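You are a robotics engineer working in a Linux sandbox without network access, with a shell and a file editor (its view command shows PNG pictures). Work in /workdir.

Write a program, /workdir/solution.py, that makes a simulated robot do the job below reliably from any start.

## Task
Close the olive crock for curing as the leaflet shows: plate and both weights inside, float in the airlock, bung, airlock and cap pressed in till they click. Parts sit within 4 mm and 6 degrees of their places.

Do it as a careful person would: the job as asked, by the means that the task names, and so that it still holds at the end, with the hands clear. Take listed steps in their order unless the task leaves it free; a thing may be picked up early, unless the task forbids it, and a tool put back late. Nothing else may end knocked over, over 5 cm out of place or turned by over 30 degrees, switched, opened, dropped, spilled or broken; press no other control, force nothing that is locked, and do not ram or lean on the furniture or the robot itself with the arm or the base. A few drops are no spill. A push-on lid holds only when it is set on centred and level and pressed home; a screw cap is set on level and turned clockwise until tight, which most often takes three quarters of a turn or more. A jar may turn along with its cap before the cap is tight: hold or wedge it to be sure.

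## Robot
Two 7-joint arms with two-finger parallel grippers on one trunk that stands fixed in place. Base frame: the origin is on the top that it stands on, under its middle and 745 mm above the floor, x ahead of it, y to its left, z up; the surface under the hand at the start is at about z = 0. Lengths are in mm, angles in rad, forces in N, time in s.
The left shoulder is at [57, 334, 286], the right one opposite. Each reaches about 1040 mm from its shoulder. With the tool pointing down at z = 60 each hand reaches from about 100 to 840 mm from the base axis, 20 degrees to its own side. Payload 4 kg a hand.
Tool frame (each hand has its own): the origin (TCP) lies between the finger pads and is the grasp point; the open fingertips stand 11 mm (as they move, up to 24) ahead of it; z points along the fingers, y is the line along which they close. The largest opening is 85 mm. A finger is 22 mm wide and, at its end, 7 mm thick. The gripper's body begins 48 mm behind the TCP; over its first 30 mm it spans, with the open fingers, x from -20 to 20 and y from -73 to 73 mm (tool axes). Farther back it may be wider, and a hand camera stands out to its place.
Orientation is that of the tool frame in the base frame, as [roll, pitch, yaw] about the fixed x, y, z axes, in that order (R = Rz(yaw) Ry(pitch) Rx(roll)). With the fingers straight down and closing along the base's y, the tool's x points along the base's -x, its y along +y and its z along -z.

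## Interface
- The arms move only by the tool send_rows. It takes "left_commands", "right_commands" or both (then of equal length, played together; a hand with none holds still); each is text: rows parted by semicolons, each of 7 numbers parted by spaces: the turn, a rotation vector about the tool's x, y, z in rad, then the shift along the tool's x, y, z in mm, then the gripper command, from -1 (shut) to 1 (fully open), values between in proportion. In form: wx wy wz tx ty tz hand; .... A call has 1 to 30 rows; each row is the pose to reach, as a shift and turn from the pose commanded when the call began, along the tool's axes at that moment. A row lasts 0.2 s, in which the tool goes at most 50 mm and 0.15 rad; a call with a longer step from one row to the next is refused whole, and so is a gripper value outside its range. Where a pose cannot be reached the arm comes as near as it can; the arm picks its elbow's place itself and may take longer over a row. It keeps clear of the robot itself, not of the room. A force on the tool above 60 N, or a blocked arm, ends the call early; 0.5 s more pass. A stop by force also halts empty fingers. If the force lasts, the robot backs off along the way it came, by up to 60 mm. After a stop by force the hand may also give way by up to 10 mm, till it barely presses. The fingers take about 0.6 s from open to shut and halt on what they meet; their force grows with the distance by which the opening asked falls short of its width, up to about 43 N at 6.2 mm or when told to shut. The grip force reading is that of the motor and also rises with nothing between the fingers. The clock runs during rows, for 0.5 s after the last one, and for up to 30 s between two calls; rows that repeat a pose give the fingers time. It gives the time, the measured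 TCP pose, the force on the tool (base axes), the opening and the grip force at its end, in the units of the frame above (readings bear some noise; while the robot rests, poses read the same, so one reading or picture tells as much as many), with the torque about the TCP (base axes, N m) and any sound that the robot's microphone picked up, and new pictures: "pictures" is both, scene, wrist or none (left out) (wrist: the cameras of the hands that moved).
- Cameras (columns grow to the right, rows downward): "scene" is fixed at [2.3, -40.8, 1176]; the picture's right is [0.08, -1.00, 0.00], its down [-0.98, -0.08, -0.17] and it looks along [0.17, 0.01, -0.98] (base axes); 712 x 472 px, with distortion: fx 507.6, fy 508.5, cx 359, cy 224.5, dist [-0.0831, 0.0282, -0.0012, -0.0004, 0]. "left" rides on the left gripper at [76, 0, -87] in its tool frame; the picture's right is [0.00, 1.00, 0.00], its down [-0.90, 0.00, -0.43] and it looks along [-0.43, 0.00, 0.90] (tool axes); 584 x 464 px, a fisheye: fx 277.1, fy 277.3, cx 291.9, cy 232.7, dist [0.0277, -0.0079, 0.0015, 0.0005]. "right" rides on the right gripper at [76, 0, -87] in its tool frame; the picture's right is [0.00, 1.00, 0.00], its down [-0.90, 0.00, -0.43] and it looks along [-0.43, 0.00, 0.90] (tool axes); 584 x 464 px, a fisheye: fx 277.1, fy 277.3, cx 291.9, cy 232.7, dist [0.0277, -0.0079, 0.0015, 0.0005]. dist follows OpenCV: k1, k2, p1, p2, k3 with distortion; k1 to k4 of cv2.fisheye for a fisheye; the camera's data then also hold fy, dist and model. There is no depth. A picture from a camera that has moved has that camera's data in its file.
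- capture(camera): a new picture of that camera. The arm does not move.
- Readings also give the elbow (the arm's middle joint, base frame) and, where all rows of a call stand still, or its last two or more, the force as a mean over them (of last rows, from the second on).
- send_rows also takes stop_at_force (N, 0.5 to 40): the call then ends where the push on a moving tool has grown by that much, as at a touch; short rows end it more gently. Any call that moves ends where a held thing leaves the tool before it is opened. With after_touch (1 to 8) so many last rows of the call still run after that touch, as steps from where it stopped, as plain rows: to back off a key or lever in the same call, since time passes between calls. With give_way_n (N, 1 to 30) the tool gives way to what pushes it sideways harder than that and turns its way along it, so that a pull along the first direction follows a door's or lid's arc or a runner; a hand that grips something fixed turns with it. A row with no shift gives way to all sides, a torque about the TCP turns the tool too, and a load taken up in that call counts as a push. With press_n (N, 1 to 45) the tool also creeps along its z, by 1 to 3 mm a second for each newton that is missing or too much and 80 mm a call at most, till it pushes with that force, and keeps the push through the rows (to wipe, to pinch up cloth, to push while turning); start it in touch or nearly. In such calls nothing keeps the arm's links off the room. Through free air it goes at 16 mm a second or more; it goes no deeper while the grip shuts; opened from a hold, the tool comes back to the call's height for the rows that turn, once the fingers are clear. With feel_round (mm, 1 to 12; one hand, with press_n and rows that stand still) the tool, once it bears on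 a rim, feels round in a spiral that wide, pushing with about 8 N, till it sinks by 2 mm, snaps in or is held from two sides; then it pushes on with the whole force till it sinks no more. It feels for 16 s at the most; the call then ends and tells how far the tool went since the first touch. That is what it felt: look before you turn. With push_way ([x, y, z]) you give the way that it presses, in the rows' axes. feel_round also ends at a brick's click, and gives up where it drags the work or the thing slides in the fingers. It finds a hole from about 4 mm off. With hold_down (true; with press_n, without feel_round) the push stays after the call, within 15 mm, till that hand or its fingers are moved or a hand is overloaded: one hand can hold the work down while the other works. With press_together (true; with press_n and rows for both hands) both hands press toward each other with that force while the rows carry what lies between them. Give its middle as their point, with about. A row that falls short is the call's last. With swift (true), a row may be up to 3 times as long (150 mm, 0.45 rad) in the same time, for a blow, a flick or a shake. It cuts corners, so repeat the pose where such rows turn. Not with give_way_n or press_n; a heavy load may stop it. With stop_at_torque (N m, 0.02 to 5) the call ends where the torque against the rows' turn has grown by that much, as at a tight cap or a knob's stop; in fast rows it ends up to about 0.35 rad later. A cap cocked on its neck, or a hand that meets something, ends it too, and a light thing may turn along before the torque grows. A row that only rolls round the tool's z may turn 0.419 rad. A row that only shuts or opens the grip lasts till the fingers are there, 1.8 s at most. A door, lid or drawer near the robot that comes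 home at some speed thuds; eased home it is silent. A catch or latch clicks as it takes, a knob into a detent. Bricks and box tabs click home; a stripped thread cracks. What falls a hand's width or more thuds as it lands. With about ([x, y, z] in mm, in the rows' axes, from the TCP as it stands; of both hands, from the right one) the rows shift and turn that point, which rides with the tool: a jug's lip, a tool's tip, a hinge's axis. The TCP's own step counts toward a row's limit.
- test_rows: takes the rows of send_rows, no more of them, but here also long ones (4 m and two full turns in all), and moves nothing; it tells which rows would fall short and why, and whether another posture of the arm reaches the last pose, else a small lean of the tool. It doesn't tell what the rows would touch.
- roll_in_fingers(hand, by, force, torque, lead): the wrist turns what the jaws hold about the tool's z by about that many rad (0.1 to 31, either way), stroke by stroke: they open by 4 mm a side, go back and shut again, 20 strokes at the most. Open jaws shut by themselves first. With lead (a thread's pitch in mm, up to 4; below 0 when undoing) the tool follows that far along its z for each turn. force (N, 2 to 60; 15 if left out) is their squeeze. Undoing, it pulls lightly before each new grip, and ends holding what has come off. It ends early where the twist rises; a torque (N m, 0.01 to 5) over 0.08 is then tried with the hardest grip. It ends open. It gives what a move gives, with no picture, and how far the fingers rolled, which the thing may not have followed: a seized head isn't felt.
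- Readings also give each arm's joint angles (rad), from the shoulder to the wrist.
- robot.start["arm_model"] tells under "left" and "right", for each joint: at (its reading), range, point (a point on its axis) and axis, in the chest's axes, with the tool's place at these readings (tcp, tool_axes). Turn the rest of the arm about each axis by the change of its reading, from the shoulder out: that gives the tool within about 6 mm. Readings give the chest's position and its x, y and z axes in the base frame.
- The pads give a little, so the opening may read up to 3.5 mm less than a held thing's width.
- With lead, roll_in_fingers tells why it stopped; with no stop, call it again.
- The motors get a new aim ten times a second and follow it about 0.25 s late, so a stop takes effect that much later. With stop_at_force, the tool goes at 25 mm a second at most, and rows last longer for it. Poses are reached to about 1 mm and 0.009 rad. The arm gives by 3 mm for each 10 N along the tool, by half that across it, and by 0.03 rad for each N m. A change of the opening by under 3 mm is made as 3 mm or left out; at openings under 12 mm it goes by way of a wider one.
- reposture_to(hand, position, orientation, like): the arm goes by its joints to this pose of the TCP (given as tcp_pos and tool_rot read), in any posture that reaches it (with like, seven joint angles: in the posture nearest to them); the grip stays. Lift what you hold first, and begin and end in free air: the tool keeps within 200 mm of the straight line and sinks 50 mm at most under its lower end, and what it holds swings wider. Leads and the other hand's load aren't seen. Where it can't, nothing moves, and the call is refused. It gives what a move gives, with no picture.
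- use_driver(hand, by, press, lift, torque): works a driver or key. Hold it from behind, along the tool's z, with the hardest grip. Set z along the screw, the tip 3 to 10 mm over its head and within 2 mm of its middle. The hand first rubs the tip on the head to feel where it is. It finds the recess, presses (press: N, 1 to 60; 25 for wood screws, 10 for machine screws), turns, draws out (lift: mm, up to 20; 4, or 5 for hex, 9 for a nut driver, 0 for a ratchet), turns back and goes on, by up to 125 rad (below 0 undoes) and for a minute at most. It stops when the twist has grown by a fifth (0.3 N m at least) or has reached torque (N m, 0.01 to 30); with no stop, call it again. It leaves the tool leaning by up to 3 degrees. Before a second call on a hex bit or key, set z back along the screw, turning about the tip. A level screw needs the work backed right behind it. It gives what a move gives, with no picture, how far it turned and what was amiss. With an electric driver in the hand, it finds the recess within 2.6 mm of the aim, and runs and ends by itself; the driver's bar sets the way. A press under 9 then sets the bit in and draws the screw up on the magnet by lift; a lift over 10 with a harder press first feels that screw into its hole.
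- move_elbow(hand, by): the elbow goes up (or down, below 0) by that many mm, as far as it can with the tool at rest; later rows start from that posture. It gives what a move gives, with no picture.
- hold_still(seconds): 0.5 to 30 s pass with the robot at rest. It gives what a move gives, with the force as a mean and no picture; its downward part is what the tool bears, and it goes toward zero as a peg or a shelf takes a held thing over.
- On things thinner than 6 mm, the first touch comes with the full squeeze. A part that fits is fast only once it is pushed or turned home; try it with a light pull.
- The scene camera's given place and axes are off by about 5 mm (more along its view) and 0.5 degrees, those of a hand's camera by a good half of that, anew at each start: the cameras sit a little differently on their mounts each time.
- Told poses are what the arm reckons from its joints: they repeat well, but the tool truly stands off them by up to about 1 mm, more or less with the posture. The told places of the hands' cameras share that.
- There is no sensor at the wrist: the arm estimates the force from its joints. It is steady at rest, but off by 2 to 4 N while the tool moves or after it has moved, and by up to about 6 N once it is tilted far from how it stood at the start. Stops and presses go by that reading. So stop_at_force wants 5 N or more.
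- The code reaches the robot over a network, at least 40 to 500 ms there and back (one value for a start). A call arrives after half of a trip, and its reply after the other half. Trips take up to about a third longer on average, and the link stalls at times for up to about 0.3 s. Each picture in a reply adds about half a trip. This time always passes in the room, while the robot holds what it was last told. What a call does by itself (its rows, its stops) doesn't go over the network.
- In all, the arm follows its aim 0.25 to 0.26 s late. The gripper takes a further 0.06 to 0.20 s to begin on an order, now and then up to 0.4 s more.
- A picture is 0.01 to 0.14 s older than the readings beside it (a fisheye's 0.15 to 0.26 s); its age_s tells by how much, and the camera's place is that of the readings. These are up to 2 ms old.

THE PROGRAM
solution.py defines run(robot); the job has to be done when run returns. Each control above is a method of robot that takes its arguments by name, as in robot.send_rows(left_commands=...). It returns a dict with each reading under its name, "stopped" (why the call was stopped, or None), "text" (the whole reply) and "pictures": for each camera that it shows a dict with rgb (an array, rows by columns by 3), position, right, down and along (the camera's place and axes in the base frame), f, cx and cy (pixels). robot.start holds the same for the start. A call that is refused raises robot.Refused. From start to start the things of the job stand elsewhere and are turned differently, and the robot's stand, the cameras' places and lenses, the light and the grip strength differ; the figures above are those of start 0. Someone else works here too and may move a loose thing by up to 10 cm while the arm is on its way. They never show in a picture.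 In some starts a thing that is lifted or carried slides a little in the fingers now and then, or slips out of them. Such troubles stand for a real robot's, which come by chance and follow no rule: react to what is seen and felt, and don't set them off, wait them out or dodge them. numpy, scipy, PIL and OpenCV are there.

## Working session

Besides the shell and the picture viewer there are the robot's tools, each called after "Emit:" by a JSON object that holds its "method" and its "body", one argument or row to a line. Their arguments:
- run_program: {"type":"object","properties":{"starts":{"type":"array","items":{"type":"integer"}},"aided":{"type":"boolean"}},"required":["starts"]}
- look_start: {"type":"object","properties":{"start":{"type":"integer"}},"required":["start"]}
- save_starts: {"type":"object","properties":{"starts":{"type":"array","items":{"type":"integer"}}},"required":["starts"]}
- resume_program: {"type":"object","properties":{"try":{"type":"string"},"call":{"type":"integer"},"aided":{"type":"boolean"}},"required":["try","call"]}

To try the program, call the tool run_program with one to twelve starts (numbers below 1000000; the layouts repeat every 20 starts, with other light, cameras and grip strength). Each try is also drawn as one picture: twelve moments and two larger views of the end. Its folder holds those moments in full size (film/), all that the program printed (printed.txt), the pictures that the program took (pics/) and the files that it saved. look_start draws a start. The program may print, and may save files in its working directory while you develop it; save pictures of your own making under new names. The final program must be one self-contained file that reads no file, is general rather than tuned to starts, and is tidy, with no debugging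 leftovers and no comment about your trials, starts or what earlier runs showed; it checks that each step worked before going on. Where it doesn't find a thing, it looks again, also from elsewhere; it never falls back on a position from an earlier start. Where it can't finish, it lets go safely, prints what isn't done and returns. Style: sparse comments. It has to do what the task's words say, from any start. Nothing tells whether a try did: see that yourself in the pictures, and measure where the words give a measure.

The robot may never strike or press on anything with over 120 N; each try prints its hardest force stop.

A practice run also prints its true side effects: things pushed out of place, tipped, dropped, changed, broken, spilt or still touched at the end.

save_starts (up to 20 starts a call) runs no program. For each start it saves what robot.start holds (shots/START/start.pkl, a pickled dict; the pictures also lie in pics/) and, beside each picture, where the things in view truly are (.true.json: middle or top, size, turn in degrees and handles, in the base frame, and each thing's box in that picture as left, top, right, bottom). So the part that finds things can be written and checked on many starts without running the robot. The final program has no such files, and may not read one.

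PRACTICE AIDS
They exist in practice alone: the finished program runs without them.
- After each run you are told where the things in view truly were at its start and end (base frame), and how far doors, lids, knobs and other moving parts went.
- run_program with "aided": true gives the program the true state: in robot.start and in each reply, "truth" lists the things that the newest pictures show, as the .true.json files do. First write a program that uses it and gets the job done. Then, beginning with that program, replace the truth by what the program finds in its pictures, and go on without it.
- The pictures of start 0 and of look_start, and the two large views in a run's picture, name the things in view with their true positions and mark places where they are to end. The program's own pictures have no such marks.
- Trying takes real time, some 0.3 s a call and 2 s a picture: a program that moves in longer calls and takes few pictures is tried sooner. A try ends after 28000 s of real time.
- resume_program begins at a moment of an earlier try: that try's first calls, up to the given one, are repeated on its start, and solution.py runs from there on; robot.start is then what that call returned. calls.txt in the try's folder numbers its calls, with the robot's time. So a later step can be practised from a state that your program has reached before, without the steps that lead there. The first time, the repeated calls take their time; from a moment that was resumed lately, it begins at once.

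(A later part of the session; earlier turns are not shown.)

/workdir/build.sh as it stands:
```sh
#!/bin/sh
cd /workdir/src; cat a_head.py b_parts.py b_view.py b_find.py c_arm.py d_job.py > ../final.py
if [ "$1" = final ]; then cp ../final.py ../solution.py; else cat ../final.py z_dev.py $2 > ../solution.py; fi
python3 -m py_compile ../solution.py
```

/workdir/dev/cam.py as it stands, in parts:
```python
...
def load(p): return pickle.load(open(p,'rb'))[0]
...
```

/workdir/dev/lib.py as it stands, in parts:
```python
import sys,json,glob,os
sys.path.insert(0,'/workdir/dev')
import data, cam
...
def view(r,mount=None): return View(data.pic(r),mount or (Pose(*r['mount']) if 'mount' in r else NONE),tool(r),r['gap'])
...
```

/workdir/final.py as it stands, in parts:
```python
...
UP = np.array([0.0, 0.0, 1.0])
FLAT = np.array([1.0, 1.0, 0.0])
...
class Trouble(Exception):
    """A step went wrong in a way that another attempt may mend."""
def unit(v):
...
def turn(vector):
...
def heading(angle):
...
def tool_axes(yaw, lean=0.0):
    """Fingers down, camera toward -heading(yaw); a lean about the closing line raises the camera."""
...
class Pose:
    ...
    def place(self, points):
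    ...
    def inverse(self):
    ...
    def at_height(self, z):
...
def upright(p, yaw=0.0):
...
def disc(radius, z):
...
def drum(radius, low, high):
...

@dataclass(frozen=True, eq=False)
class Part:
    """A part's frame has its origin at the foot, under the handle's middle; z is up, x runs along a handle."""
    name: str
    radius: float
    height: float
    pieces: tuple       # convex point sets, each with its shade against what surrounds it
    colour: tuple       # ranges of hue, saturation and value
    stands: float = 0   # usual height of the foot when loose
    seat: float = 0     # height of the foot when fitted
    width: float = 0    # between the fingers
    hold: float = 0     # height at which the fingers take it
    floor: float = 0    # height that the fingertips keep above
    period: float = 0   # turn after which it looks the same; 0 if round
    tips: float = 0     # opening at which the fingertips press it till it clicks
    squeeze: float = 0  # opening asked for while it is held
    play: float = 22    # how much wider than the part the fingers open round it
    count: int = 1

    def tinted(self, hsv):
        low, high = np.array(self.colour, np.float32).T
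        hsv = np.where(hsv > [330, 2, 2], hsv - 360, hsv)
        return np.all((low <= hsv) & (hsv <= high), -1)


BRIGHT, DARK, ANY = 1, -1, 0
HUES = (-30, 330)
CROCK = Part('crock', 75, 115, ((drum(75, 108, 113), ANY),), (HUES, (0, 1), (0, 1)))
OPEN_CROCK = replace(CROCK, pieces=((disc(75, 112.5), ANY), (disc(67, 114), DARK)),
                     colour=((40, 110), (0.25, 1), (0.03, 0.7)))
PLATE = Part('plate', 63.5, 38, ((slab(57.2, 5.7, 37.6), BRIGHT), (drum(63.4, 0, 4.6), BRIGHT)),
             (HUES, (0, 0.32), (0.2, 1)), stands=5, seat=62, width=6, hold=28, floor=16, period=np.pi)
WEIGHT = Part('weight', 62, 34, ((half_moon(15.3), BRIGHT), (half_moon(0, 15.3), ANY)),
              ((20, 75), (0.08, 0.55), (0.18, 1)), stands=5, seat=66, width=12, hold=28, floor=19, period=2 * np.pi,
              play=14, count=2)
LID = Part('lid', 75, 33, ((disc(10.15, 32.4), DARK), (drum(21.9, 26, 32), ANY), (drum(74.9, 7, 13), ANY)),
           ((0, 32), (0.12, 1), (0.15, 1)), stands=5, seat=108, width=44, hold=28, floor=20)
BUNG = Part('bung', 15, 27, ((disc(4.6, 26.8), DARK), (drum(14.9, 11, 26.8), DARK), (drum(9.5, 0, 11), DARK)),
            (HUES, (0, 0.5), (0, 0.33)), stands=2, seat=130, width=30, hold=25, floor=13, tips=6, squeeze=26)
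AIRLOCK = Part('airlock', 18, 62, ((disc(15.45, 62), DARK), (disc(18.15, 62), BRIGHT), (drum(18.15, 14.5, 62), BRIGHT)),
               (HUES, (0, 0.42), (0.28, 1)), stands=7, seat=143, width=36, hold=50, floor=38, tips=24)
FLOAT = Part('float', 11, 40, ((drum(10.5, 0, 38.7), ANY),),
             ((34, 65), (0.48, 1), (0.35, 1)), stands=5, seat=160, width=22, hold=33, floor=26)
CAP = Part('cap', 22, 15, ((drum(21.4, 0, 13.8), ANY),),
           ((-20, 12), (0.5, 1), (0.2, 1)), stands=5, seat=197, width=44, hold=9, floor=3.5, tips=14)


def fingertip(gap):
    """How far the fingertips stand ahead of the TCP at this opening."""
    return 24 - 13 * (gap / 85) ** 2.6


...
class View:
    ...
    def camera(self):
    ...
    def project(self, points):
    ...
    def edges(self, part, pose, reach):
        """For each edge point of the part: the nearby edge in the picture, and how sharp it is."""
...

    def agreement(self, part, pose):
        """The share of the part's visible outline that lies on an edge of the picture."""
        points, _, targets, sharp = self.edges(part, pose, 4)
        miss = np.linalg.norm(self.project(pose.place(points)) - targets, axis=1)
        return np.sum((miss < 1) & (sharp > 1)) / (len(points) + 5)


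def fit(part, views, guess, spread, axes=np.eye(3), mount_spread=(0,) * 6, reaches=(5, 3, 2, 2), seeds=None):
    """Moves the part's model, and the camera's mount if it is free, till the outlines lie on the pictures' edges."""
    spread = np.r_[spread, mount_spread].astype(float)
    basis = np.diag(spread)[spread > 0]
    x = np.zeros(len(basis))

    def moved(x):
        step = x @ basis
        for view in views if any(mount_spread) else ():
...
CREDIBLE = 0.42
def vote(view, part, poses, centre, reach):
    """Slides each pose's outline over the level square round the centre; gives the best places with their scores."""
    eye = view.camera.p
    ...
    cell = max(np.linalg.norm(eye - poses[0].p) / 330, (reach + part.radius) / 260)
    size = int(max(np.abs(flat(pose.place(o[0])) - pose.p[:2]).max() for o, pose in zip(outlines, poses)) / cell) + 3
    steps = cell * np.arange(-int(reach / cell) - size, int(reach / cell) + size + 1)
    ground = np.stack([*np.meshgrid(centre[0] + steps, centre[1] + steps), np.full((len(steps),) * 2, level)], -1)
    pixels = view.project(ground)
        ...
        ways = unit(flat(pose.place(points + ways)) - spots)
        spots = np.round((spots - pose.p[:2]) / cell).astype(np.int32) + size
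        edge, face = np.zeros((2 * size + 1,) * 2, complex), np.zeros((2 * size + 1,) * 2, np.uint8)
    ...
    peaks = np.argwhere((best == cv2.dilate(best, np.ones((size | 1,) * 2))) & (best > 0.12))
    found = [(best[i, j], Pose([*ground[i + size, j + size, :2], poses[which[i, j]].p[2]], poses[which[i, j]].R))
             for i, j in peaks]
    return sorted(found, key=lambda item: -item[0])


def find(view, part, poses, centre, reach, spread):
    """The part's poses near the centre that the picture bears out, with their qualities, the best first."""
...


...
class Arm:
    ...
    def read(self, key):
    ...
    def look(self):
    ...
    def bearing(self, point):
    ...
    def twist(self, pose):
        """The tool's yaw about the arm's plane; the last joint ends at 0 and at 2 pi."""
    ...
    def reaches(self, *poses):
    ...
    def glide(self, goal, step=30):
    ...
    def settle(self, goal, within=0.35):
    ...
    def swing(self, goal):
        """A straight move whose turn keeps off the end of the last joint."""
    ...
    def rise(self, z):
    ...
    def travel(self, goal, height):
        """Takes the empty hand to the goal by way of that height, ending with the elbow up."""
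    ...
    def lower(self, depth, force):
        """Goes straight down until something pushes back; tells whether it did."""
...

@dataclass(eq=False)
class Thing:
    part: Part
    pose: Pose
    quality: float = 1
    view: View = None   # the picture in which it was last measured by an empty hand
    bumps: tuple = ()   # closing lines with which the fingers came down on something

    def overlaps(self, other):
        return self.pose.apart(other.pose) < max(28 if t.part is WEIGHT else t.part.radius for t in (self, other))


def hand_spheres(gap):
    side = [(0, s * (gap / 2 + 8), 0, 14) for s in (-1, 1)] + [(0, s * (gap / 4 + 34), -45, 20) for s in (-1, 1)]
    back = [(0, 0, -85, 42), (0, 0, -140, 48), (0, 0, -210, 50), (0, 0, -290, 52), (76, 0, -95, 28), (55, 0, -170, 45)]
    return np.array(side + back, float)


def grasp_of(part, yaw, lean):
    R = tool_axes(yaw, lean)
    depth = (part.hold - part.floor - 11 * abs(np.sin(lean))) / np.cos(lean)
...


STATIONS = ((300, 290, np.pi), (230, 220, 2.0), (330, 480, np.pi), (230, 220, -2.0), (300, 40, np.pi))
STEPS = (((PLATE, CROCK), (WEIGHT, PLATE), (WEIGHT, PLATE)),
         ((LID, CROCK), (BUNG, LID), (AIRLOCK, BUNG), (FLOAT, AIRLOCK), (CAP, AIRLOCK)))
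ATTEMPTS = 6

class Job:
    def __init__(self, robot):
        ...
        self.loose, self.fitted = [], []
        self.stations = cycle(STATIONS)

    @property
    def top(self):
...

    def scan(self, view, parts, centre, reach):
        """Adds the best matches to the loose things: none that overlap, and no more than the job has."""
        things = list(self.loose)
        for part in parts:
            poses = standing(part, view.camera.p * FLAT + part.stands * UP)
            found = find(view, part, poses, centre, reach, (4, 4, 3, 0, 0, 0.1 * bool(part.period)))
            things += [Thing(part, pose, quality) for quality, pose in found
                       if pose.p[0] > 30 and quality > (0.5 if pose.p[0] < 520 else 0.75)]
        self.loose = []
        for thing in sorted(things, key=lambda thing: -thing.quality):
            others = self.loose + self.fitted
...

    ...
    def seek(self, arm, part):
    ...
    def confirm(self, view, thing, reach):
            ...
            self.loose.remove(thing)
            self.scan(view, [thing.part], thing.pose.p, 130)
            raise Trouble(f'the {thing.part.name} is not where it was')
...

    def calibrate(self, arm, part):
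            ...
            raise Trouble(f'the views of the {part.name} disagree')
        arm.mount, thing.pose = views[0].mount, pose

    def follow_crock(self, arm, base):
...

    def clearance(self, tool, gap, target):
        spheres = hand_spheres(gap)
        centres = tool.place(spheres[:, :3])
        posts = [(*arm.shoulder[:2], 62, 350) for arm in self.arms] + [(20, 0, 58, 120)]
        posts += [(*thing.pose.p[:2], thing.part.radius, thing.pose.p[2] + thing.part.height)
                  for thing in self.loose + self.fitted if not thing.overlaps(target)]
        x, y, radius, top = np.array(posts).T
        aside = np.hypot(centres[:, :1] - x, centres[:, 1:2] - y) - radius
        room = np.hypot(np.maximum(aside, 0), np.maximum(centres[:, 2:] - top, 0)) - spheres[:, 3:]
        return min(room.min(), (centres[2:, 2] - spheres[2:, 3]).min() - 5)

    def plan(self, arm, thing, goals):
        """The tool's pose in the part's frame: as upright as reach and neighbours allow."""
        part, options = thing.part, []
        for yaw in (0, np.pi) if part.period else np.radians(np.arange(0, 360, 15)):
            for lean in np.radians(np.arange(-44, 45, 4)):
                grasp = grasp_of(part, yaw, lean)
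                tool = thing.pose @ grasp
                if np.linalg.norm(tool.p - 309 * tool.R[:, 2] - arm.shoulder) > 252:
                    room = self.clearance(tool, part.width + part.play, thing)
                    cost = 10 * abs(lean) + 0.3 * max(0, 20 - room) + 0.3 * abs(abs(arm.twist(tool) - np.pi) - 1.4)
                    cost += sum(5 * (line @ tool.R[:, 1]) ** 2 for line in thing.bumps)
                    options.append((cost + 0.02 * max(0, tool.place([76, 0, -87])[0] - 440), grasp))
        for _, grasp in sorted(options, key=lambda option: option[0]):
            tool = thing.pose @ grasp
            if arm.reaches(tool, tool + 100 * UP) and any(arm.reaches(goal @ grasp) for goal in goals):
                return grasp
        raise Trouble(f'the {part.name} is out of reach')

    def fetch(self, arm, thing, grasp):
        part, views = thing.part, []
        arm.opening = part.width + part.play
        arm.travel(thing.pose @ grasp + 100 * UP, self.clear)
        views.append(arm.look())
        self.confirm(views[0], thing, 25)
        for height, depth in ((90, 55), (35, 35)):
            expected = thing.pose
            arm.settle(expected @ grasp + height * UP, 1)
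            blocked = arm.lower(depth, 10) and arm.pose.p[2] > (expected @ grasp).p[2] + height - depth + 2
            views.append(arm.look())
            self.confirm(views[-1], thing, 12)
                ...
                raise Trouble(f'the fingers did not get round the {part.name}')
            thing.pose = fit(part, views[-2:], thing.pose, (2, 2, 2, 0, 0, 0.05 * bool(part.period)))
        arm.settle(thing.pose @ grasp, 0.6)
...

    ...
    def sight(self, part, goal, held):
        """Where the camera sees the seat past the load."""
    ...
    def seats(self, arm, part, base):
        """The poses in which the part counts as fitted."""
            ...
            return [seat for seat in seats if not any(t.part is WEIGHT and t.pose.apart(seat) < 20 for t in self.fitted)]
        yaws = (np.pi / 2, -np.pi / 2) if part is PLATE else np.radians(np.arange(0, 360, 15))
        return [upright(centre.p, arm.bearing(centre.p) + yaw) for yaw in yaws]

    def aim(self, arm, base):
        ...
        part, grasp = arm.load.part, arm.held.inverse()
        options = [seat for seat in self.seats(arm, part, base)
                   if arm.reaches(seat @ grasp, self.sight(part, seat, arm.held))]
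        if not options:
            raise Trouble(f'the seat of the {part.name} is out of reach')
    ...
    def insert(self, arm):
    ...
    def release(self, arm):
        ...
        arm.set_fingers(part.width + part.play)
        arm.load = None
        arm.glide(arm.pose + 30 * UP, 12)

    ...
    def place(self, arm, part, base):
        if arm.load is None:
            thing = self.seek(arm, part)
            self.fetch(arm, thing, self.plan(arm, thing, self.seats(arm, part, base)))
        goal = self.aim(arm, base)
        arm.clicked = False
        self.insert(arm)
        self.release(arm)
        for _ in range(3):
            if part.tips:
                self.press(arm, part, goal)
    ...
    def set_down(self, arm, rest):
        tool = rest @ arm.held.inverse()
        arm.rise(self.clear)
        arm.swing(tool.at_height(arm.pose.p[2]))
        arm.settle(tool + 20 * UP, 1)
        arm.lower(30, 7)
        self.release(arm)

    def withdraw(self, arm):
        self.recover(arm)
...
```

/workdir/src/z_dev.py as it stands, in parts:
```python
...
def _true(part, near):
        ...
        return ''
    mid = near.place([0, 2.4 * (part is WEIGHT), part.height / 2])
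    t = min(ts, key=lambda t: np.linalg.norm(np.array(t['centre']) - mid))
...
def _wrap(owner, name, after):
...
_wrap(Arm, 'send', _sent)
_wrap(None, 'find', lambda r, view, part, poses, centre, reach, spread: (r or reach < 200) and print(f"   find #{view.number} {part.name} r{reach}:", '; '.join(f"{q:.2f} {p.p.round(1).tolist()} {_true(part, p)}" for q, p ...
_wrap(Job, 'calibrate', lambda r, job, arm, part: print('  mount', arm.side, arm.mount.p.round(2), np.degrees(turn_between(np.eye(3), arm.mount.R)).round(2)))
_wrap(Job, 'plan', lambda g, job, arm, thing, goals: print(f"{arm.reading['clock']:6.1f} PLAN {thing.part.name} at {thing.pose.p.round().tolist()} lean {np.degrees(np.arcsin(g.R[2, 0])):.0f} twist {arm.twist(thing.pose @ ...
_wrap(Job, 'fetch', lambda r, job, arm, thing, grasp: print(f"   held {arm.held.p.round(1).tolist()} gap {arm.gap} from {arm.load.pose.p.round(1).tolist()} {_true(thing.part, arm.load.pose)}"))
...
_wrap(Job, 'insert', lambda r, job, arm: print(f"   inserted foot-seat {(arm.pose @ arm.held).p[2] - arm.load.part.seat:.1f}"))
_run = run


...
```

View /workdir/view/a.png

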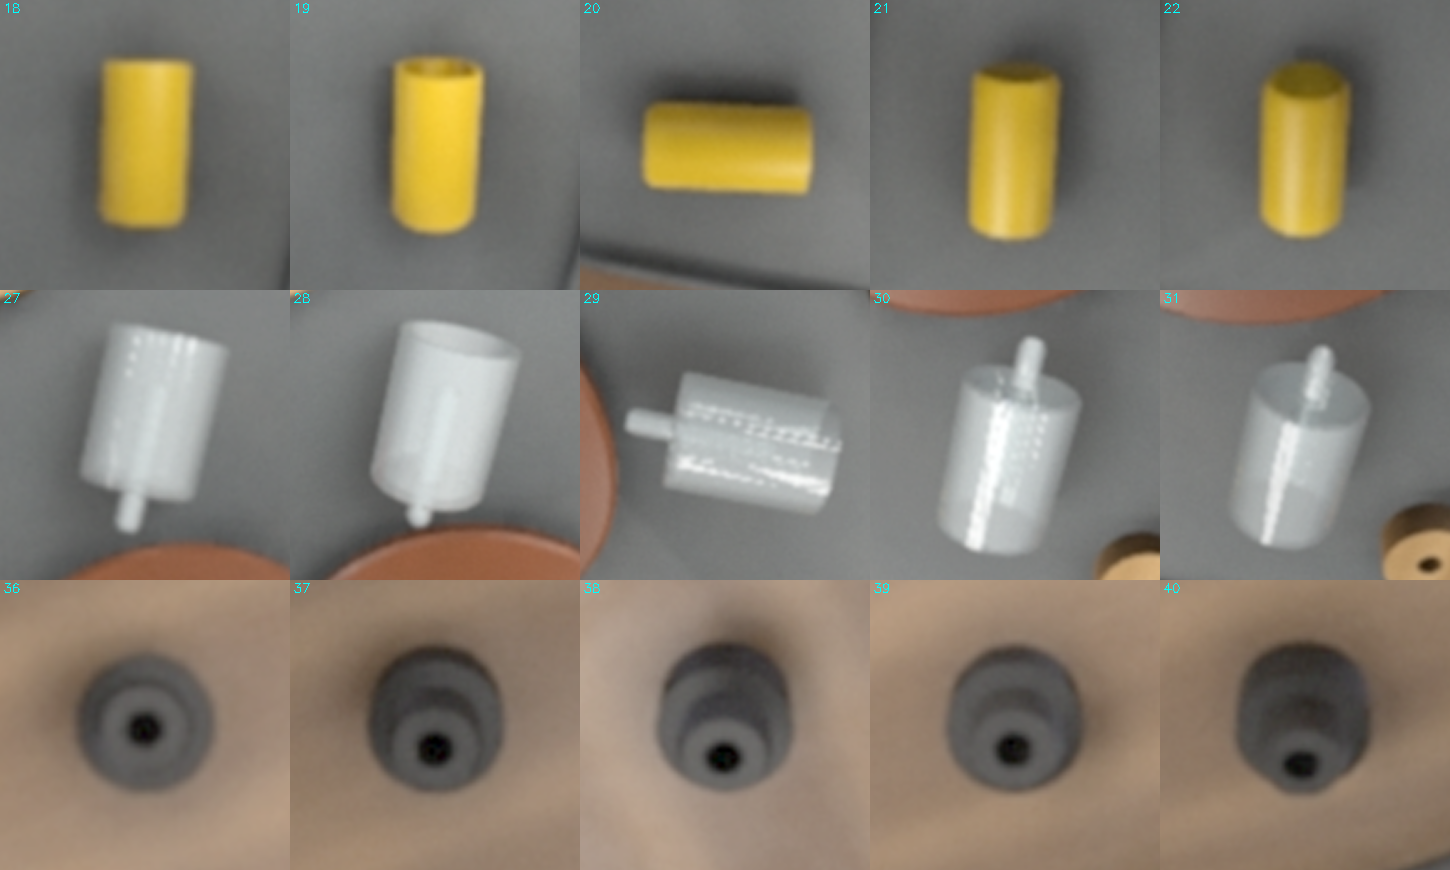

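```bash
cd /workdir; python3 - <<'E'
def sub(f,*pairs):
    s=open(f).read()
    for a,b in zip(pairs[::2],pairs[1::2]):
        assert s.count(a)==1,(f,a,s.count(a))
        s=s.replace(a,b)
    open(f,'w').write(s)
open('dev/ed.py','w').write('''def sub(f,*pairs):
    f='/workdir/src/'+f; s=open(f).read()
    for a,b in zip(pairs[::2],pairs[1::2]):
        assert s.count(a)==1,(f,a,s.count(a))
        s=s.replace(a,b)
    open(f,'w').write(s)
def between(f,a,b,new):
    f='/workdir/src/'+f; s=open(f).read(); i=s.index(a); j=s.index(b,i) if b else len(s)
    open(f,'w').write(s[:i]+new+s[j:])
''')
E
cat > /tmp/e.py <<'E'
import sys; sys.path.insert(0,'/workdir/dev')
from ed import *
sub('b_parts.py',
"    count: int = 1\n","    count: int = 1\n    tilts: tuple = (0,)  # at which it can come to rest, in degrees\n",
"""        return np.all((low <= hsv) & (hsv <= high), -1)
""","""        return np.all((low <= hsv) & (hsv <= high), -1)

    def lowest(self, up):
        return min((points @ up).min() for points, _ in self.pieces)

    def middle(self, pose):
        return pose.place(self.height / 2 * UP)

    def swivels(self, pose):
        \"\"\"Whether a turn about the vertical makes a difference.\"\"\"
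        return bool(self.period) or abs(pose.R[2, 2]) < 0.9
""")
between('b_parts.py',"BUNG = Part(","def fingertip",'''BUNG = Part('bung', 15, 27, ((disc(4.6, 26.8), DARK), (drum(14.9, 11, 26.8), DARK),
                             (np.vstack([disc(8.9, 0), disc(10.5, 11)]), ANY), (disc(4.6, 0), DARK)),
            (HUES, (0, 0.5), (0, 0.33)), stands=2, seat=130, width=30, hold=25, floor=13, tips=6, squeeze=26,
            tilts=(0, 61, 90, 180))
AIRLOCK = Part('airlock', 18, 62, ((disc(15.45, 62), DARK), (disc(18.15, 62), BRIGHT), (drum(18.15, 14.5, 62), BRIGHT),
                                   (drum(4.1, 0, 14.5), BRIGHT)),
               (HUES, (0, 0.42), (0.28, 1)), stands=7, seat=143, width=36, hold=50, floor=38, tips=24, tilts=(0, 90, 180))
FLOAT = Part('float', 11, 40, ((drum(10.5, 0, 38.7), ANY), (disc(8.5, 0), ANY)),
             ((34, 65), (0.48, 1), (0.35, 1)), stands=5, seat=160, width=22, hold=33, floor=24, tilts=(0, 90, 180))
CAP = Part('cap', 22, 15, ((drum(21.4, 0, 13.8), ANY), (disc(18.5, 0), ANY)),
           ((-20, 12), (0.5, 1), (0.2, 1)), stands=5, seat=197, width=44, hold=16, floor=3.5, tips=14, tilts=(0, 90, 180))


''')
between('b_view.py',"    def agreement(","def fit(",'''    def matches(self, part, pose):
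        """Which points of the part's visible outline lie on an edge of the picture."""
        points, _, targets, sharp = self.edges(part, pose, 4)
        return (np.linalg.norm(self.project(pose.place(points)) - targets, axis=1) < 1) & (sharp > 1)

    def agreement(self, part, pose):
        matches = self.matches(part, pose)
        return matches.sum() / (len(matches) + 5)


''')
sub('b_find.py',
"""    size = int(max(np.abs(flat(pose.place(o[0])) - pose.p[:2]).max() for o, pose in zip(outlines, poses)) / cell) + 3
""","""    middle = part.middle(poses[0])[:2]
    size = int(max(np.abs(flat(pose.place(o[0])) - middle).max() for o, pose in zip(outlines, poses)) / cell) + 3
""",
"(spots - pose.p[:2]) / cell","(spots - middle) / cell",
"""    found = [(best[i, j], Pose([*ground[i + size, j + size, :2], poses[which[i, j]].p[2]], poses[which[i, j]].R))
             for i, j in peaks]
""","""    found = [(best[i, j], poses[which[i, j]] + [*(ground[i + size, j + size, :2] - middle), 0]) for i, j in peaks]
""")
between('b_find.py',"def find(",None,'''def find(view, part, poses, centre, reach, rise=3):
    """The part's poses near the centre that the picture bears out, with their qualities, the best first."""
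    found = []
    for score, rough in vote(view, part, poses, centre, reach)[:4 if reach > 30 else 2]:
        if reach > 30 and score > 0.25:
            there = [pose + (part.middle(rough) - part.middle(pose)) for pose in poses]
            score, rough = (vote(view, part, there, part.middle(rough), 8) + [(score, rough)])[0]
        pose = fit(part, [view], rough, (3, 3, rise, 0, 0, 0.1 * part.swivels(rough)))
        found.append(((view.agreement(part, pose) + score) / 2, pose))
    return sorted((item for item in found if item[0] > CREDIBLE), key=lambda item: -item[0])


def rest_pose(part, at, tilt, yaw):
    """The part at rest with its middle over that point, tipped toward heading(yaw)."""
    R = turn([0, np.radians(tilt), 0])
    level = (3 if tilt else part.stands) - part.lowest(R[2])
    return upright(at * FLAT, yaw) @ Pose([-R[0, 2] * part.height / 2, 0, level], R)


def rest_poses(part, at, tilt):
    yaws = np.arange(0, 2 * np.pi, 0.2) if tilt % 180 else np.arange(0, part.period or 0.1, 0.13)
    return [rest_pose(part, at, tilt, yaw) for yaw in yaws]


def swivelled(part, pose, yaw):
    return upright(part.middle(pose), yaw) @ (pose + -part.middle(pose))


def relocate(view, part, pose, reach, rise=2.5, swivel=0.1):
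    """The part's pose near where it is expected, or None."""
    swivel *= part.swivels(pose)
    found = find(view, part, [swivelled(part, pose, yaw) for yaw in {-swivel, 0, swivel}], part.middle(pose), reach, rise)
    return found[0][1] if found else None


def identify(views, part, at):
    """The resting pose near that point which explains the pictures best, or None."""
    poses = [pose for view in views for tilt in part.tilts
             for _, pose in find(view, part, rest_poses(part, at, tilt), at, 20)[:1]]
    poses += [swivelled(part, pose, np.pi) for pose in poses if part.swivels(pose)]
    poses = [fit(part, views, pose, (3, 3, 2, 0, 0, 0.1 * part.swivels(pose))) for pose in poses]
    return max(poses, key=lambda pose: sum(np.sum(view.matches(part, pose) - 0.5) for view in views), default=None)
''')
between('d_job.py',"@dataclass","def hand_spheres",'''@dataclass(eq=False)
class Thing:
    part: Part
    pose: Pose
    quality: float = 1
    doubtful: bool = False  # it may have toppled and hasn't had a close look yet
    view: View = None       # the picture in which it was measured in its seat
    rest: Pose = None       # where it is to be laid down for a better grasp
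    bumps: tuple = ()       # closing lines with which the fingers came down on something

    @property
    def middle(self):
        return self.part.middle(self.pose)

    def overlaps(self, other):
        reach = max(28 if thing.part is WEIGHT else thing.part.radius for thing in (self, other))
        return np.linalg.norm((self.middle - other.middle)[:2]) < reach


''')
between('d_job.py',"def grasp_of","STATIONS =",'''def grasp_of(part, R, hold, floors):
    """The tool with these axes, aimed at that height of the part, as deep as the floors (normal, level) allow."""
    depth = min((hold * up[2] - level - 11 * abs(up @ R[:, 0])) / -(up @ R[:, 2]) for up, level in floors)
    return Pose(hold * UP + (min(depth, 14) - fingertip(part.width)) * R[:, 2], R)


YAWS = np.radians(np.arange(0, 360, 15))
STEEP = np.cos(np.radians(57))
''')
between('d_job.py',"    def scan(","        self.loose = []\n        for thing in sorted",'''    def scan(self, view, parts, centre, reach):
        """Adds the best matches to the loose things: none that overlap, and no more than the job has."""
        things = list(self.loose)
        for part in parts:
            tilts = part.tilts if self.fitted else (0,)
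            things += [Thing(part, pose, quality, len(tilts) > 1) for tilt in tilts
                       for quality, pose in find(view, part, rest_poses(part, view.camera.p, tilt), centre, reach)
                       if pose.p[0] > 0 and quality > (0.5 if pose.p[0] < 520 else 0.75)]
''')
between('d_job.py',"    def clearance(","    def fetch(",'''    def clearance(self, tool, gap, target):
        """The hand's distance from the table, the robot, the other things and the leaflet's side of the table."""
        spheres = hand_spheres(gap)
        centres = tool.place(spheres[:, :3])
        posts = [(*arm.shoulder[:2], 62, 350) for arm in self.arms] + [(20, 0, 58, 120)]
        posts += [(*thing.pose.p[:2], thing.part.radius, thing.pose.p[2] + thing.part.height)
                  for thing in self.loose + self.fitted if thing is not target and not thing.overlaps(target)]
        x, y, radius, top = np.array(posts).T
        aside = np.hypot(centres[:, :1] - x, centres[:, 1:2] - y) - radius
        room = np.hypot(np.maximum(aside, 0), np.maximum(centres[:, 2:] - top, 0)).min(1)
        walls = np.minimum(centres[2:, 2] - 5, (centres[2:] - [500, 0, 0]) @ unit(np.array([-1, 0, 0.7])))
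        return min((room - spheres[:, 3]).min(), (walls - spheres[2:, 3]).min())

    def examine(self, arm, thing):
        """Finds out how a disturbed thing lies, from close views of its ends."""
        views, way = [], -heading(arm.bearing(thing.middle))
        arm.opening = 85
        for _ in range(3):
            axis = heading(thing.pose.yaw) if thing.part.swivels(thing.pose) else np.cross(way, UP)
            way = axis if axis @ way < 0 else -axis
            tools = [Pose(thing.middle, tool_axes(yaw, lean)) @ Pose([0, 0, -60])
                     for yaw in YAWS for lean in np.arange(-0.7, 0.71, 0.1)]
            tools.sort(key=lambda tool: -unit(tool.place(arm.lens.p) - thing.middle) @ (way + UP))
            tool = next((tool for tool in tools if self.clearance(tool, 85, thing) > 15 and arm.reaches(tool)), None)
            if tool:
                arm.travel(tool, self.clear)
                views.append(arm.look())
                thing.pose = identify(views, thing.part, thing.middle) or thing.pose
        if not views or min(view.agreement(thing.part, thing.pose) for view in views) < CREDIBLE:
            self.loose.remove(thing)
            raise Trouble(f'the {thing.part.name} is not where it seemed to be')
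        thing.doubtful = False

    def lying_places(self, arm, part, R):
        """Where a part that is held with these tool axes can lie so that it may be taken by its top."""
        roll = upright([0, 0, 0], -np.arctan2(R[1, 2], R[0, 2]))
        return [rest_pose(part, self.spare, 90, arm.bearing(self.spare) + yaw) @ roll
                for yaw in np.sign(arm.shoulder[1]) * np.array([1.7, 1.3, -1.7, -1.3])]

    def plan(self, arm, thing, seats):
        """The tool's pose in the part's frame, as upright as reach and neighbours allow.
        Where no grasp lets a toppled part go to its seat, the part gets a place to be laid down first."""
        part, up, options = thing.part, thing.pose.R[2], []
        gap, below = part.width + part.play, lambda up: (up, part.lowest(up) + 2.5)
        for yaw in (0, np.pi) if part.swivels(thing.pose) else YAWS:
            for lean in np.radians(np.arange(-180, 180, 4)):
                R = tool_axes(yaw, lean)
                direct, side = np.cos(lean) > STEEP, -unit(R[:, 2] * FLAT)
                if -up @ R[:, 2] < STEEP or not direct and -side @ R[:, 2] < STEEP:
                    continue
                grasp = (grasp_of(part, R, part.hold, [below(up), (UP, part.floor)]) if direct else
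                         grasp_of(part, R, part.height + part.floor - part.hold - 2.5, [below(up), below(side)]))
                tool = thing.pose @ grasp
                if np.linalg.norm(tool.p - 309 * tool.R[:, 2] - arm.shoulder) > 252:
                    tilts = np.arccos(np.clip([-tool.R[2, 2], -(UP if direct else side) @ R[:, 2]], -1, 1))
                    cost = 10 * tilts.max() + 15 * (not direct) + 0.6 * max(0, 20 - self.clearance(tool, gap, thing))
                    cost += 0.3 * abs(abs(arm.twist(tool) - np.pi) - 1.4) + 0.02 * max(0, tool.place(arm.lens.p)[0] - 440)
                    options.append((cost + sum(5 * (line @ tool.R[:, 1]) ** 2 for line in thing.bumps), grasp, direct))
        for _, grasp, direct in sorted(options, key=lambda option: option[0]):
            tool = thing.pose @ grasp
            if arm.reaches(tool, tool + 100 * UP):
                for goal in seats if direct else self.lying_places(arm, part, grasp.R):
                    if self.clearance(goal @ grasp, gap, Thing(part, goal)) > 10 and arm.reaches(goal @ grasp):
                        thing.rest = None if direct else goal
                        return grasp
        raise Trouble(f'the {part.name} is out of reach')

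''')
sub('d_job.py',
"        self.stations = cycle(STATIONS)\n","        self.stations = cycle(STATIONS)\n        self.spare = None\n",
"        arm.mount, thing.pose = views[0].mount, pose\n","        arm.mount, thing.pose, self.spare = views[0].mount, pose, pose.p\n",
"self.scan(view, [thing.part], thing.pose.p, 130)","self.scan(view, [thing.part], thing.middle, 130)",
"(2, 2, 2, 0, 0, 0.05 * bool(part.period))","(2, 2, 2, 0, 0, 0.05 * part.swivels(thing.pose))",
"(np.pi / 2, -np.pi / 2) if part is PLATE else np.radians(np.arange(0, 360, 15))","(np.pi / 2, -np.pi / 2) if part is PLATE else YAWS",
"""        options = [seat for seat in self.seats(arm, part, base)
                   if arm.reaches(seat @ grasp, self.sight(part, seat, arm.held))]
""","""        options = [seat for seat in self.seats(arm, part, base) if self.clearance(seat @ grasp, 85, base) > 5
                   and arm.reaches(seat @ grasp, self.sight(part, seat, arm.held))]
""",
"        arm.load = None\n        arm.glide(arm.pose + 30 * UP, 12)","        arm.load = None\n        arm.glide(arm.pose + 40 * UP, 12)",
"""            thing = self.seek(arm, part)
            self.fetch(arm, thing, self.plan(arm, thing, self.seats(arm, part, base)))
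""","""            thing = self.seek(arm, part)
            if thing.doubtful:
                self.examine(arm, thing)
            self.fetch(arm, thing, self.plan(arm, thing, self.seats(arm, part, base)))
        if arm.load.rest:
            self.set_down(arm, arm.load.rest)
            raise Trouble(f'the {part.name} had to be laid down for a better grasp')
""",
"""        tool = rest @ arm.held.inverse()
        arm.rise(self.clear)
        arm.swing(tool.at_height(arm.pose.p[2]))
        arm.settle(tool + 20 * UP, 1)
        arm.lower(30, 7)
        self.release(arm)
""","""        tool = rest @ arm.held.inverse()
        arm.rise(160)
        arm.swing(tool.at_height(arm.pose.p[2]))
        arm.settle(tool + 20 * UP, 1)
        arm.lower(30, 6)
        self.loose.insert(0, Thing(arm.load.part, arm.pose @ arm.held))
        self.release(arm)
""",
"ATTEMPTS = 6","ATTEMPTS = 8")
sub('z_dev.py',"poses, centre, reach, spread: (r or reach < 200) and print(f\"   find #{view.number} {part.name} r{reach}:\"","poses, centre, reach, rise=3: (r or reach < 200 and reach != 20 or poses[0].p[2] > 50) and print(f\"   find #{view.number} {part.name} t{np.degrees(poses[0].tilt):.0f} r{reach}:\"",
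"mid = near.place([0, 2.4 * (part is WEIGHT), part.height / 2])","mid = near.place([0, 2.6 * (part is WEIGHT), part.height / 2])",
"lean {np.degrees(np.arcsin(g.R[2, 0])):.0f}","tilt {np.degrees(thing.pose.tilt):.0f} lean {np.degrees(np.arctan2(g.R[2, 0], -g.R[2, 2])):.0f} relay {thing.rest is not None}",
"_run = run\n","_wrap(None, 'identify', lambda r, views, part, at: print('  identify', len(views), r and f\"tilt {np.degrees(r.tilt):.0f} yaw {np.degrees(r.yaw):.0f} {[round(float(v.agreement(part, r)), 2) for v in views]} {_true(part, r)}\"))\n_run = run\n")
E
python3 /tmp/e.py && ./build.sh && ls shots | head -3; grep -n "^class Job" final.py
```

```text
0
1
10
570:class Job:
```

```bash
cd /workdir; cat > dev/plantest.py <<'E'
import sys,pickle,time; sys.path.insert(0,'/workdir')
exec(open('/workdir/final.py').read())
class Rb:
    class Refused(Exception): pass
    def __init__(s,n):
        d=pickle.load(open(f'/workdir/shots/{n}/start.pkl','rb')); s.start=d[0] if isinstance(d,(list,tuple)) else d
rng=np.random.default_rng(int(sys.argv[1])); out={}
for it in range(int(sys.argv[2])):
    job=Job(Rb(1)); arm=job.arms[1]
    ly,cy=[(-153,149),(-353,-27),(-303,-73),(-153,73),(-353,-147)][it%5]
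    job.spare=np.array([345,ly,5.]); c=np.array([rng.uniform(341,411),cy,0])
    job.fitted=[Thing(CROCK,Pose(c)),Thing(LID,Pose(c+108*UP))]
    parts=[BUNG,AIRLOCK,FLOAT,CAP]; k=rng.choice([0,0,0,1,2,3]); part=parts[k]
    home={AIRLOCK:[440,ly-155,7],FLOAT:[343,ly-150,5],CAP:[455,ly-67,5],BUNG:[[104,-129,0],[115,-251,0],[199,-483,0],[122,-193,0],[146,-301,0],[95,-83,0]][rng.integers(6)]}
    job.fitted+=[Thing(p,Pose(c+p.seat*UP)) for p in parts[:k]]
    job.loose=[Thing(p,Pose(home[p])) for p in parts[k+1:]]
    while 1:
        at=np.array(home[part])+heading(rng.uniform(0,7))*rng.uniform(30,100)
        if np.linalg.norm((at-arm.shoulder)[:2])>90 and np.linalg.norm(at[:2]-[20,0])>80 and at[0]<495 and all(np.linalg.norm((at-t.pose.p)[:2])>t.part.radius+30 for t in job.loose+job.fitted): break
    tilt=rng.choice(part.tilts); yaw=rng.uniform(0,6.28)
    th=Thing(part,rest_pose(part,at,tilt,yaw)); job.loose.append(th); s=f'{part.name} {at[:2].round()} t{tilt} y{np.degrees(yaw):.0f}:'; res='fail'; t0=time.time()
    for n in range(3):
        try: g=job.plan(arm,th,job.seats(arm,part,job.fitted[-1]))
        except Trouble as e: s+=' UNREACHABLE'; break
        tool=th.pose@g; room=job.clearance(tool,part.width+22,th)
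        s+=f' [tilt {np.degrees(np.pi-tool.tilt):.0f} lean {np.degrees(np.arctan2(g.R[2,0],-g.R[2,2])):.0f} room {room:.0f}]'
        if room<0: res='tight'; break
        if not th.rest: res=f'ok{n}'; break
        job.loose.remove(th); th=Thing(part,th.rest); job.loose.append(th)
    out.setdefault((part.name,int(tilt)),[]).append(res)
    if not res.startswith('ok') or len(sys.argv)>3: print(s,f'{time.time()-t0:.1f}s')
from collections import Counter
for k in sorted(out): print(k,dict(Counter(out[k])))
E
python3 dev/plantest.py 0 25 v
```

```text
airlock [ 470. -299.] t0 y328: [tilt 0 lean 0 room 34] 0.1s
float [ 268. -562.] t180 y294: UNREACHABLE 1.1s
bung [174. -64.] t180 y311: UNREACHABLE 0.9s
bung [  73. -123.] t61 y45: [tilt 29 lean 32 room 0] 0.0s
airlock [ 418. -560.] t90 y353: [tilt 2 lean -92 room 50] [tilt 2 lean -92 room 44] [tilt 2 lean -92 room 44] 0.1s
cap [ 461. -277.] t90 y49: [tilt 2 lean -92 room 30] [tilt 42 lean 48 room 22] 0.0s
cap [ 419. -367.] t180 y336: [tilt 44 lean -136 room 35] UNREACHABLE 0.1s
cap [ 410. -314.] t90 y122: [tilt 2 lean 88 room 52] [tilt 42 lean 48 room 22] 0.0s
bung [168. -34.] t61 y86: [tilt 29 lean 32 room 27] 0.0s
float [ 314. -474.] t0 y162: [tilt 0 lean 0 room 73] 0.1s
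float [ 397. -282.] t180 y33: [tilt 52 lean 128 room -6] 0.6s
bung [  95. -127.] t61 y339: [tilt 37 lean 24 room 32] 0.0s
airlock [ 411. -548.] t90 y343: [tilt 2 lean 92 room 48] [tilt 2 lean -92 room 50] [tilt 2 lean -92 room 50] 0.1s
bung [  68. -222.] t61 y341: [tilt 39 lean -100 room 5] [tilt 34 lean -56 room 45] 0.0s
cap [ 392. -442.] t0 y149: [tilt 0 lean 0 room 50] 0.1s
float [ 380. -294.] t180 y262: [tilt 52 lean 128 room -6] 0.6s
float [ 433. -494.] t0 y344: [tilt 0 lean 0 room 54] 0.1s
cap [ 410. -380.] t180 y289: [tilt 44 lean -136 room 36] [tilt 26 lean -112 room 33] [tilt 42 lean 48 room 22] 0.1s
cap [ 406. -256.] t0 y15: [tilt 0 lean 0 room 50] 0.1s
cap [ 369. -461.] t90 y24: [tilt 34 lean 56 room 21] 0.0s
airlock [ 395. -268.] t180 y202: [tilt 52 lean 128 room -6] 0.5s
cap [ 487. -382.] t0 y211: [tilt 0 lean 0 room 22] 0.1s
float [ 307. -488.] t90 y294: [tilt 38 lean 52 room 27] 0.0s
bung [ 177. -251.] t180 y327: [tilt 52 lean 128 room -6] 0.6s
airlock [ 477. -496.] t0 y21: [tilt 0 lean 0 room 32] 0.1s
('airlock', 0) {'ok0': 2}
('airlock', 90) {'fail': 2}
('airlock', 180) {'tight': 1}
('bung', 61) {'ok0': 3, 'ok1': 1}
('bung', 180) {'fail': 1, 'tight': 1}
('cap', 0) {'ok0': 3}
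('cap', 90) {'ok1': 2, 'ok0': 1}
('cap', 180) {'fail': 1, 'ok2': 1}
('float', 0) {'ok0': 2}
('float', 90) {'ok0': 1}
('float', 180) {'fail': 1, 'tight': 2}
```

```bash
cd /workdir; cat > /tmp/a.py <<'E'
import sys,pickle
exec(open('/workdir/dev/plantest.py').read().split('rng=')[0])
job=Job(Rb(1)); arm=job.arms[1]
print(np.array(arm.model['range']).round(2).tolist())
for p in ([345,-153,30],[345,-353,30],[420,-500,30],[150,-200,30]):
    p=np.array(p,float); print(p,'cols: direction of the wrist from the TCP, relative to outward (deg); R=camera raised ok, L=lowered ok')
    print('     ',*[f'{a:4d}' for a in range(-180,180,20)])
    for t in (30,40,45,50,56):
        row=[]
        for a in range(-180,180,20):
            w=arm.bearing(p)+np.radians(a); s=''
            for c,R in (('R',tool_axes(w,np.radians(t))),('L',tool_axes(w+np.pi,-np.radians(t)))):
                assert (-R[:,2])@heading(w)>0
                s+=c if arm.reaches(Pose(p,R)) else '.'
            row.append(f'{s:>4s}')
        print(f'{t:5d}',*row)
E
python3 /tmp/a.py
```

```text
[[-3.05, 3.05], [-2.2, 2.2], [-3.05, 3.05], [0.03, 2.53], [-3.05, 3.05], [-2.04, 2.04], [-3.05, 3.05]]
[ 345. -153.   30.] cols: direction of the wrist from the TCP, relative to outward (deg); R=camera raised ok, L=lowered ok
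      -180 -160 -140 -120 -100  -80  -60  -40  -20    0   20   40   60   80  100  120  140  160
   30   ..   ..   ..   .L   RL   RL   RL   .L   .L   .L   .L   .L   RL   RL   RL   .L   ..   ..
   40   ..   ..   ..   .L   .L   .L   .L   .L   .L   .L   .L   .L   .L   .L   .L   .L   ..   ..
   45   ..   ..   ..   .L   .L   .L   .L   .L   .L   .L   .L   .L   .L   .L   .L   .L   ..   ..
   50   ..   ..   ..   .L   .L   .L   .L   .L   .L   .L   .L   .L   .L   .L   .L   .L   ..   ..
   56   ..   ..   ..   .L   .L   .L   .L   .L   .L   .L   .L   .L   .L   .L   .L   .L   ..   ..
[ 345. -353.   30.] cols: direction of the wrist from the TCP, relative to outward (deg); R=camera raised ok, L=lowered ok
      -180 -160 -140 -120 -100  -80  -60  -40  -20    0   20   40   60   80  100  120  140  160
   30   ..   ..   ..   ..   .L   .L   .L   .L   .L   .L   .L   .L   .L   .L   .L   ..   ..   ..
   40   ..   ..   ..   .L   .L   .L   .L   .L   .L   .L   .L   .L   .L   .L   .L   .L   ..   ..
   45   ..   ..   ..   .L   .L   .L   .L   .L   .L   .L   .L   .L   .L   .L   .L   .L   ..   ..
   50   ..   ..   ..   .L   .L   .L   .L   .L   .L   .L   .L   .L   .L   .L   .L   .L   ..   ..
   56   ..   ..   ..   .L   .L   .L   .L   .L   .L   .L   .L   .L   .L   .L   .L   .L   ..   ..
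[ 420. -500.   30.] cols: direction of the wrist from the TCP, relative to outward (deg); R=camera raised ok, L=lowered ok
      -180 -160 -140 -120 -100  -80  -60  -40  -20    0   20   40   60   80  100  120  140  160
   30   ..   .L   .L   RL   RL   RL   RL   .L   .L   .L   .L   RL   RL   RL   RL   RL   .L   .L
   40   ..   ..   .L   .L   RL   RL   RL   .L   .L   .L   .L   .L   RL   RL   RL   .L   .L   ..
   45   ..   ..   .L   .L   RL   RL   RL   .L   .L   .L   .L   .L   RL   RL   RL   .L   .L   ..
   50   ..   ..   .L   .L   .L   RL   RL   .L   .L   .L   .L   .L   RL   RL   .L   .L   .L   ..
   56   ..   ..   .L   .L   .L   RL   RL   .L   .L   .L   .L   .L   RL   RL   .L   .L   .L   ..
[ 150. -200.   30.] cols: direction of the wrist from the TCP, relative to outward (deg); R=camera raised ok, L=lowered ok
      -180 -160 -140 -120 -100  -80  -60  -40  -20    0   20   40   60   80  100  120  140  160
   30   ..   ..   ..   ..   ..   ..   .L   .L   .L   .L   .L   .L   .L   ..   ..   ..   ..   ..
   40   ..   ..   ..   ..   ..   .L   .L   .L   .L   .L   .L   .L   .L   .L   ..   ..   ..   ..
   45   ..   ..   ..   ..   ..   .L   .L   .L   .L   .L   .L   .L   .L   .L   ..   ..   ..   ..
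   50   ..   ..   ..   ..   .L   .L   .L   .L   .L   .L   .L   .L   .L   .L   .L   ..   ..   ..
   56   ..   ..   ..   ..   .L   .L   .L   .L   .L   .L   .L   .L   .L   .L   .L   ..   ..   ..
```

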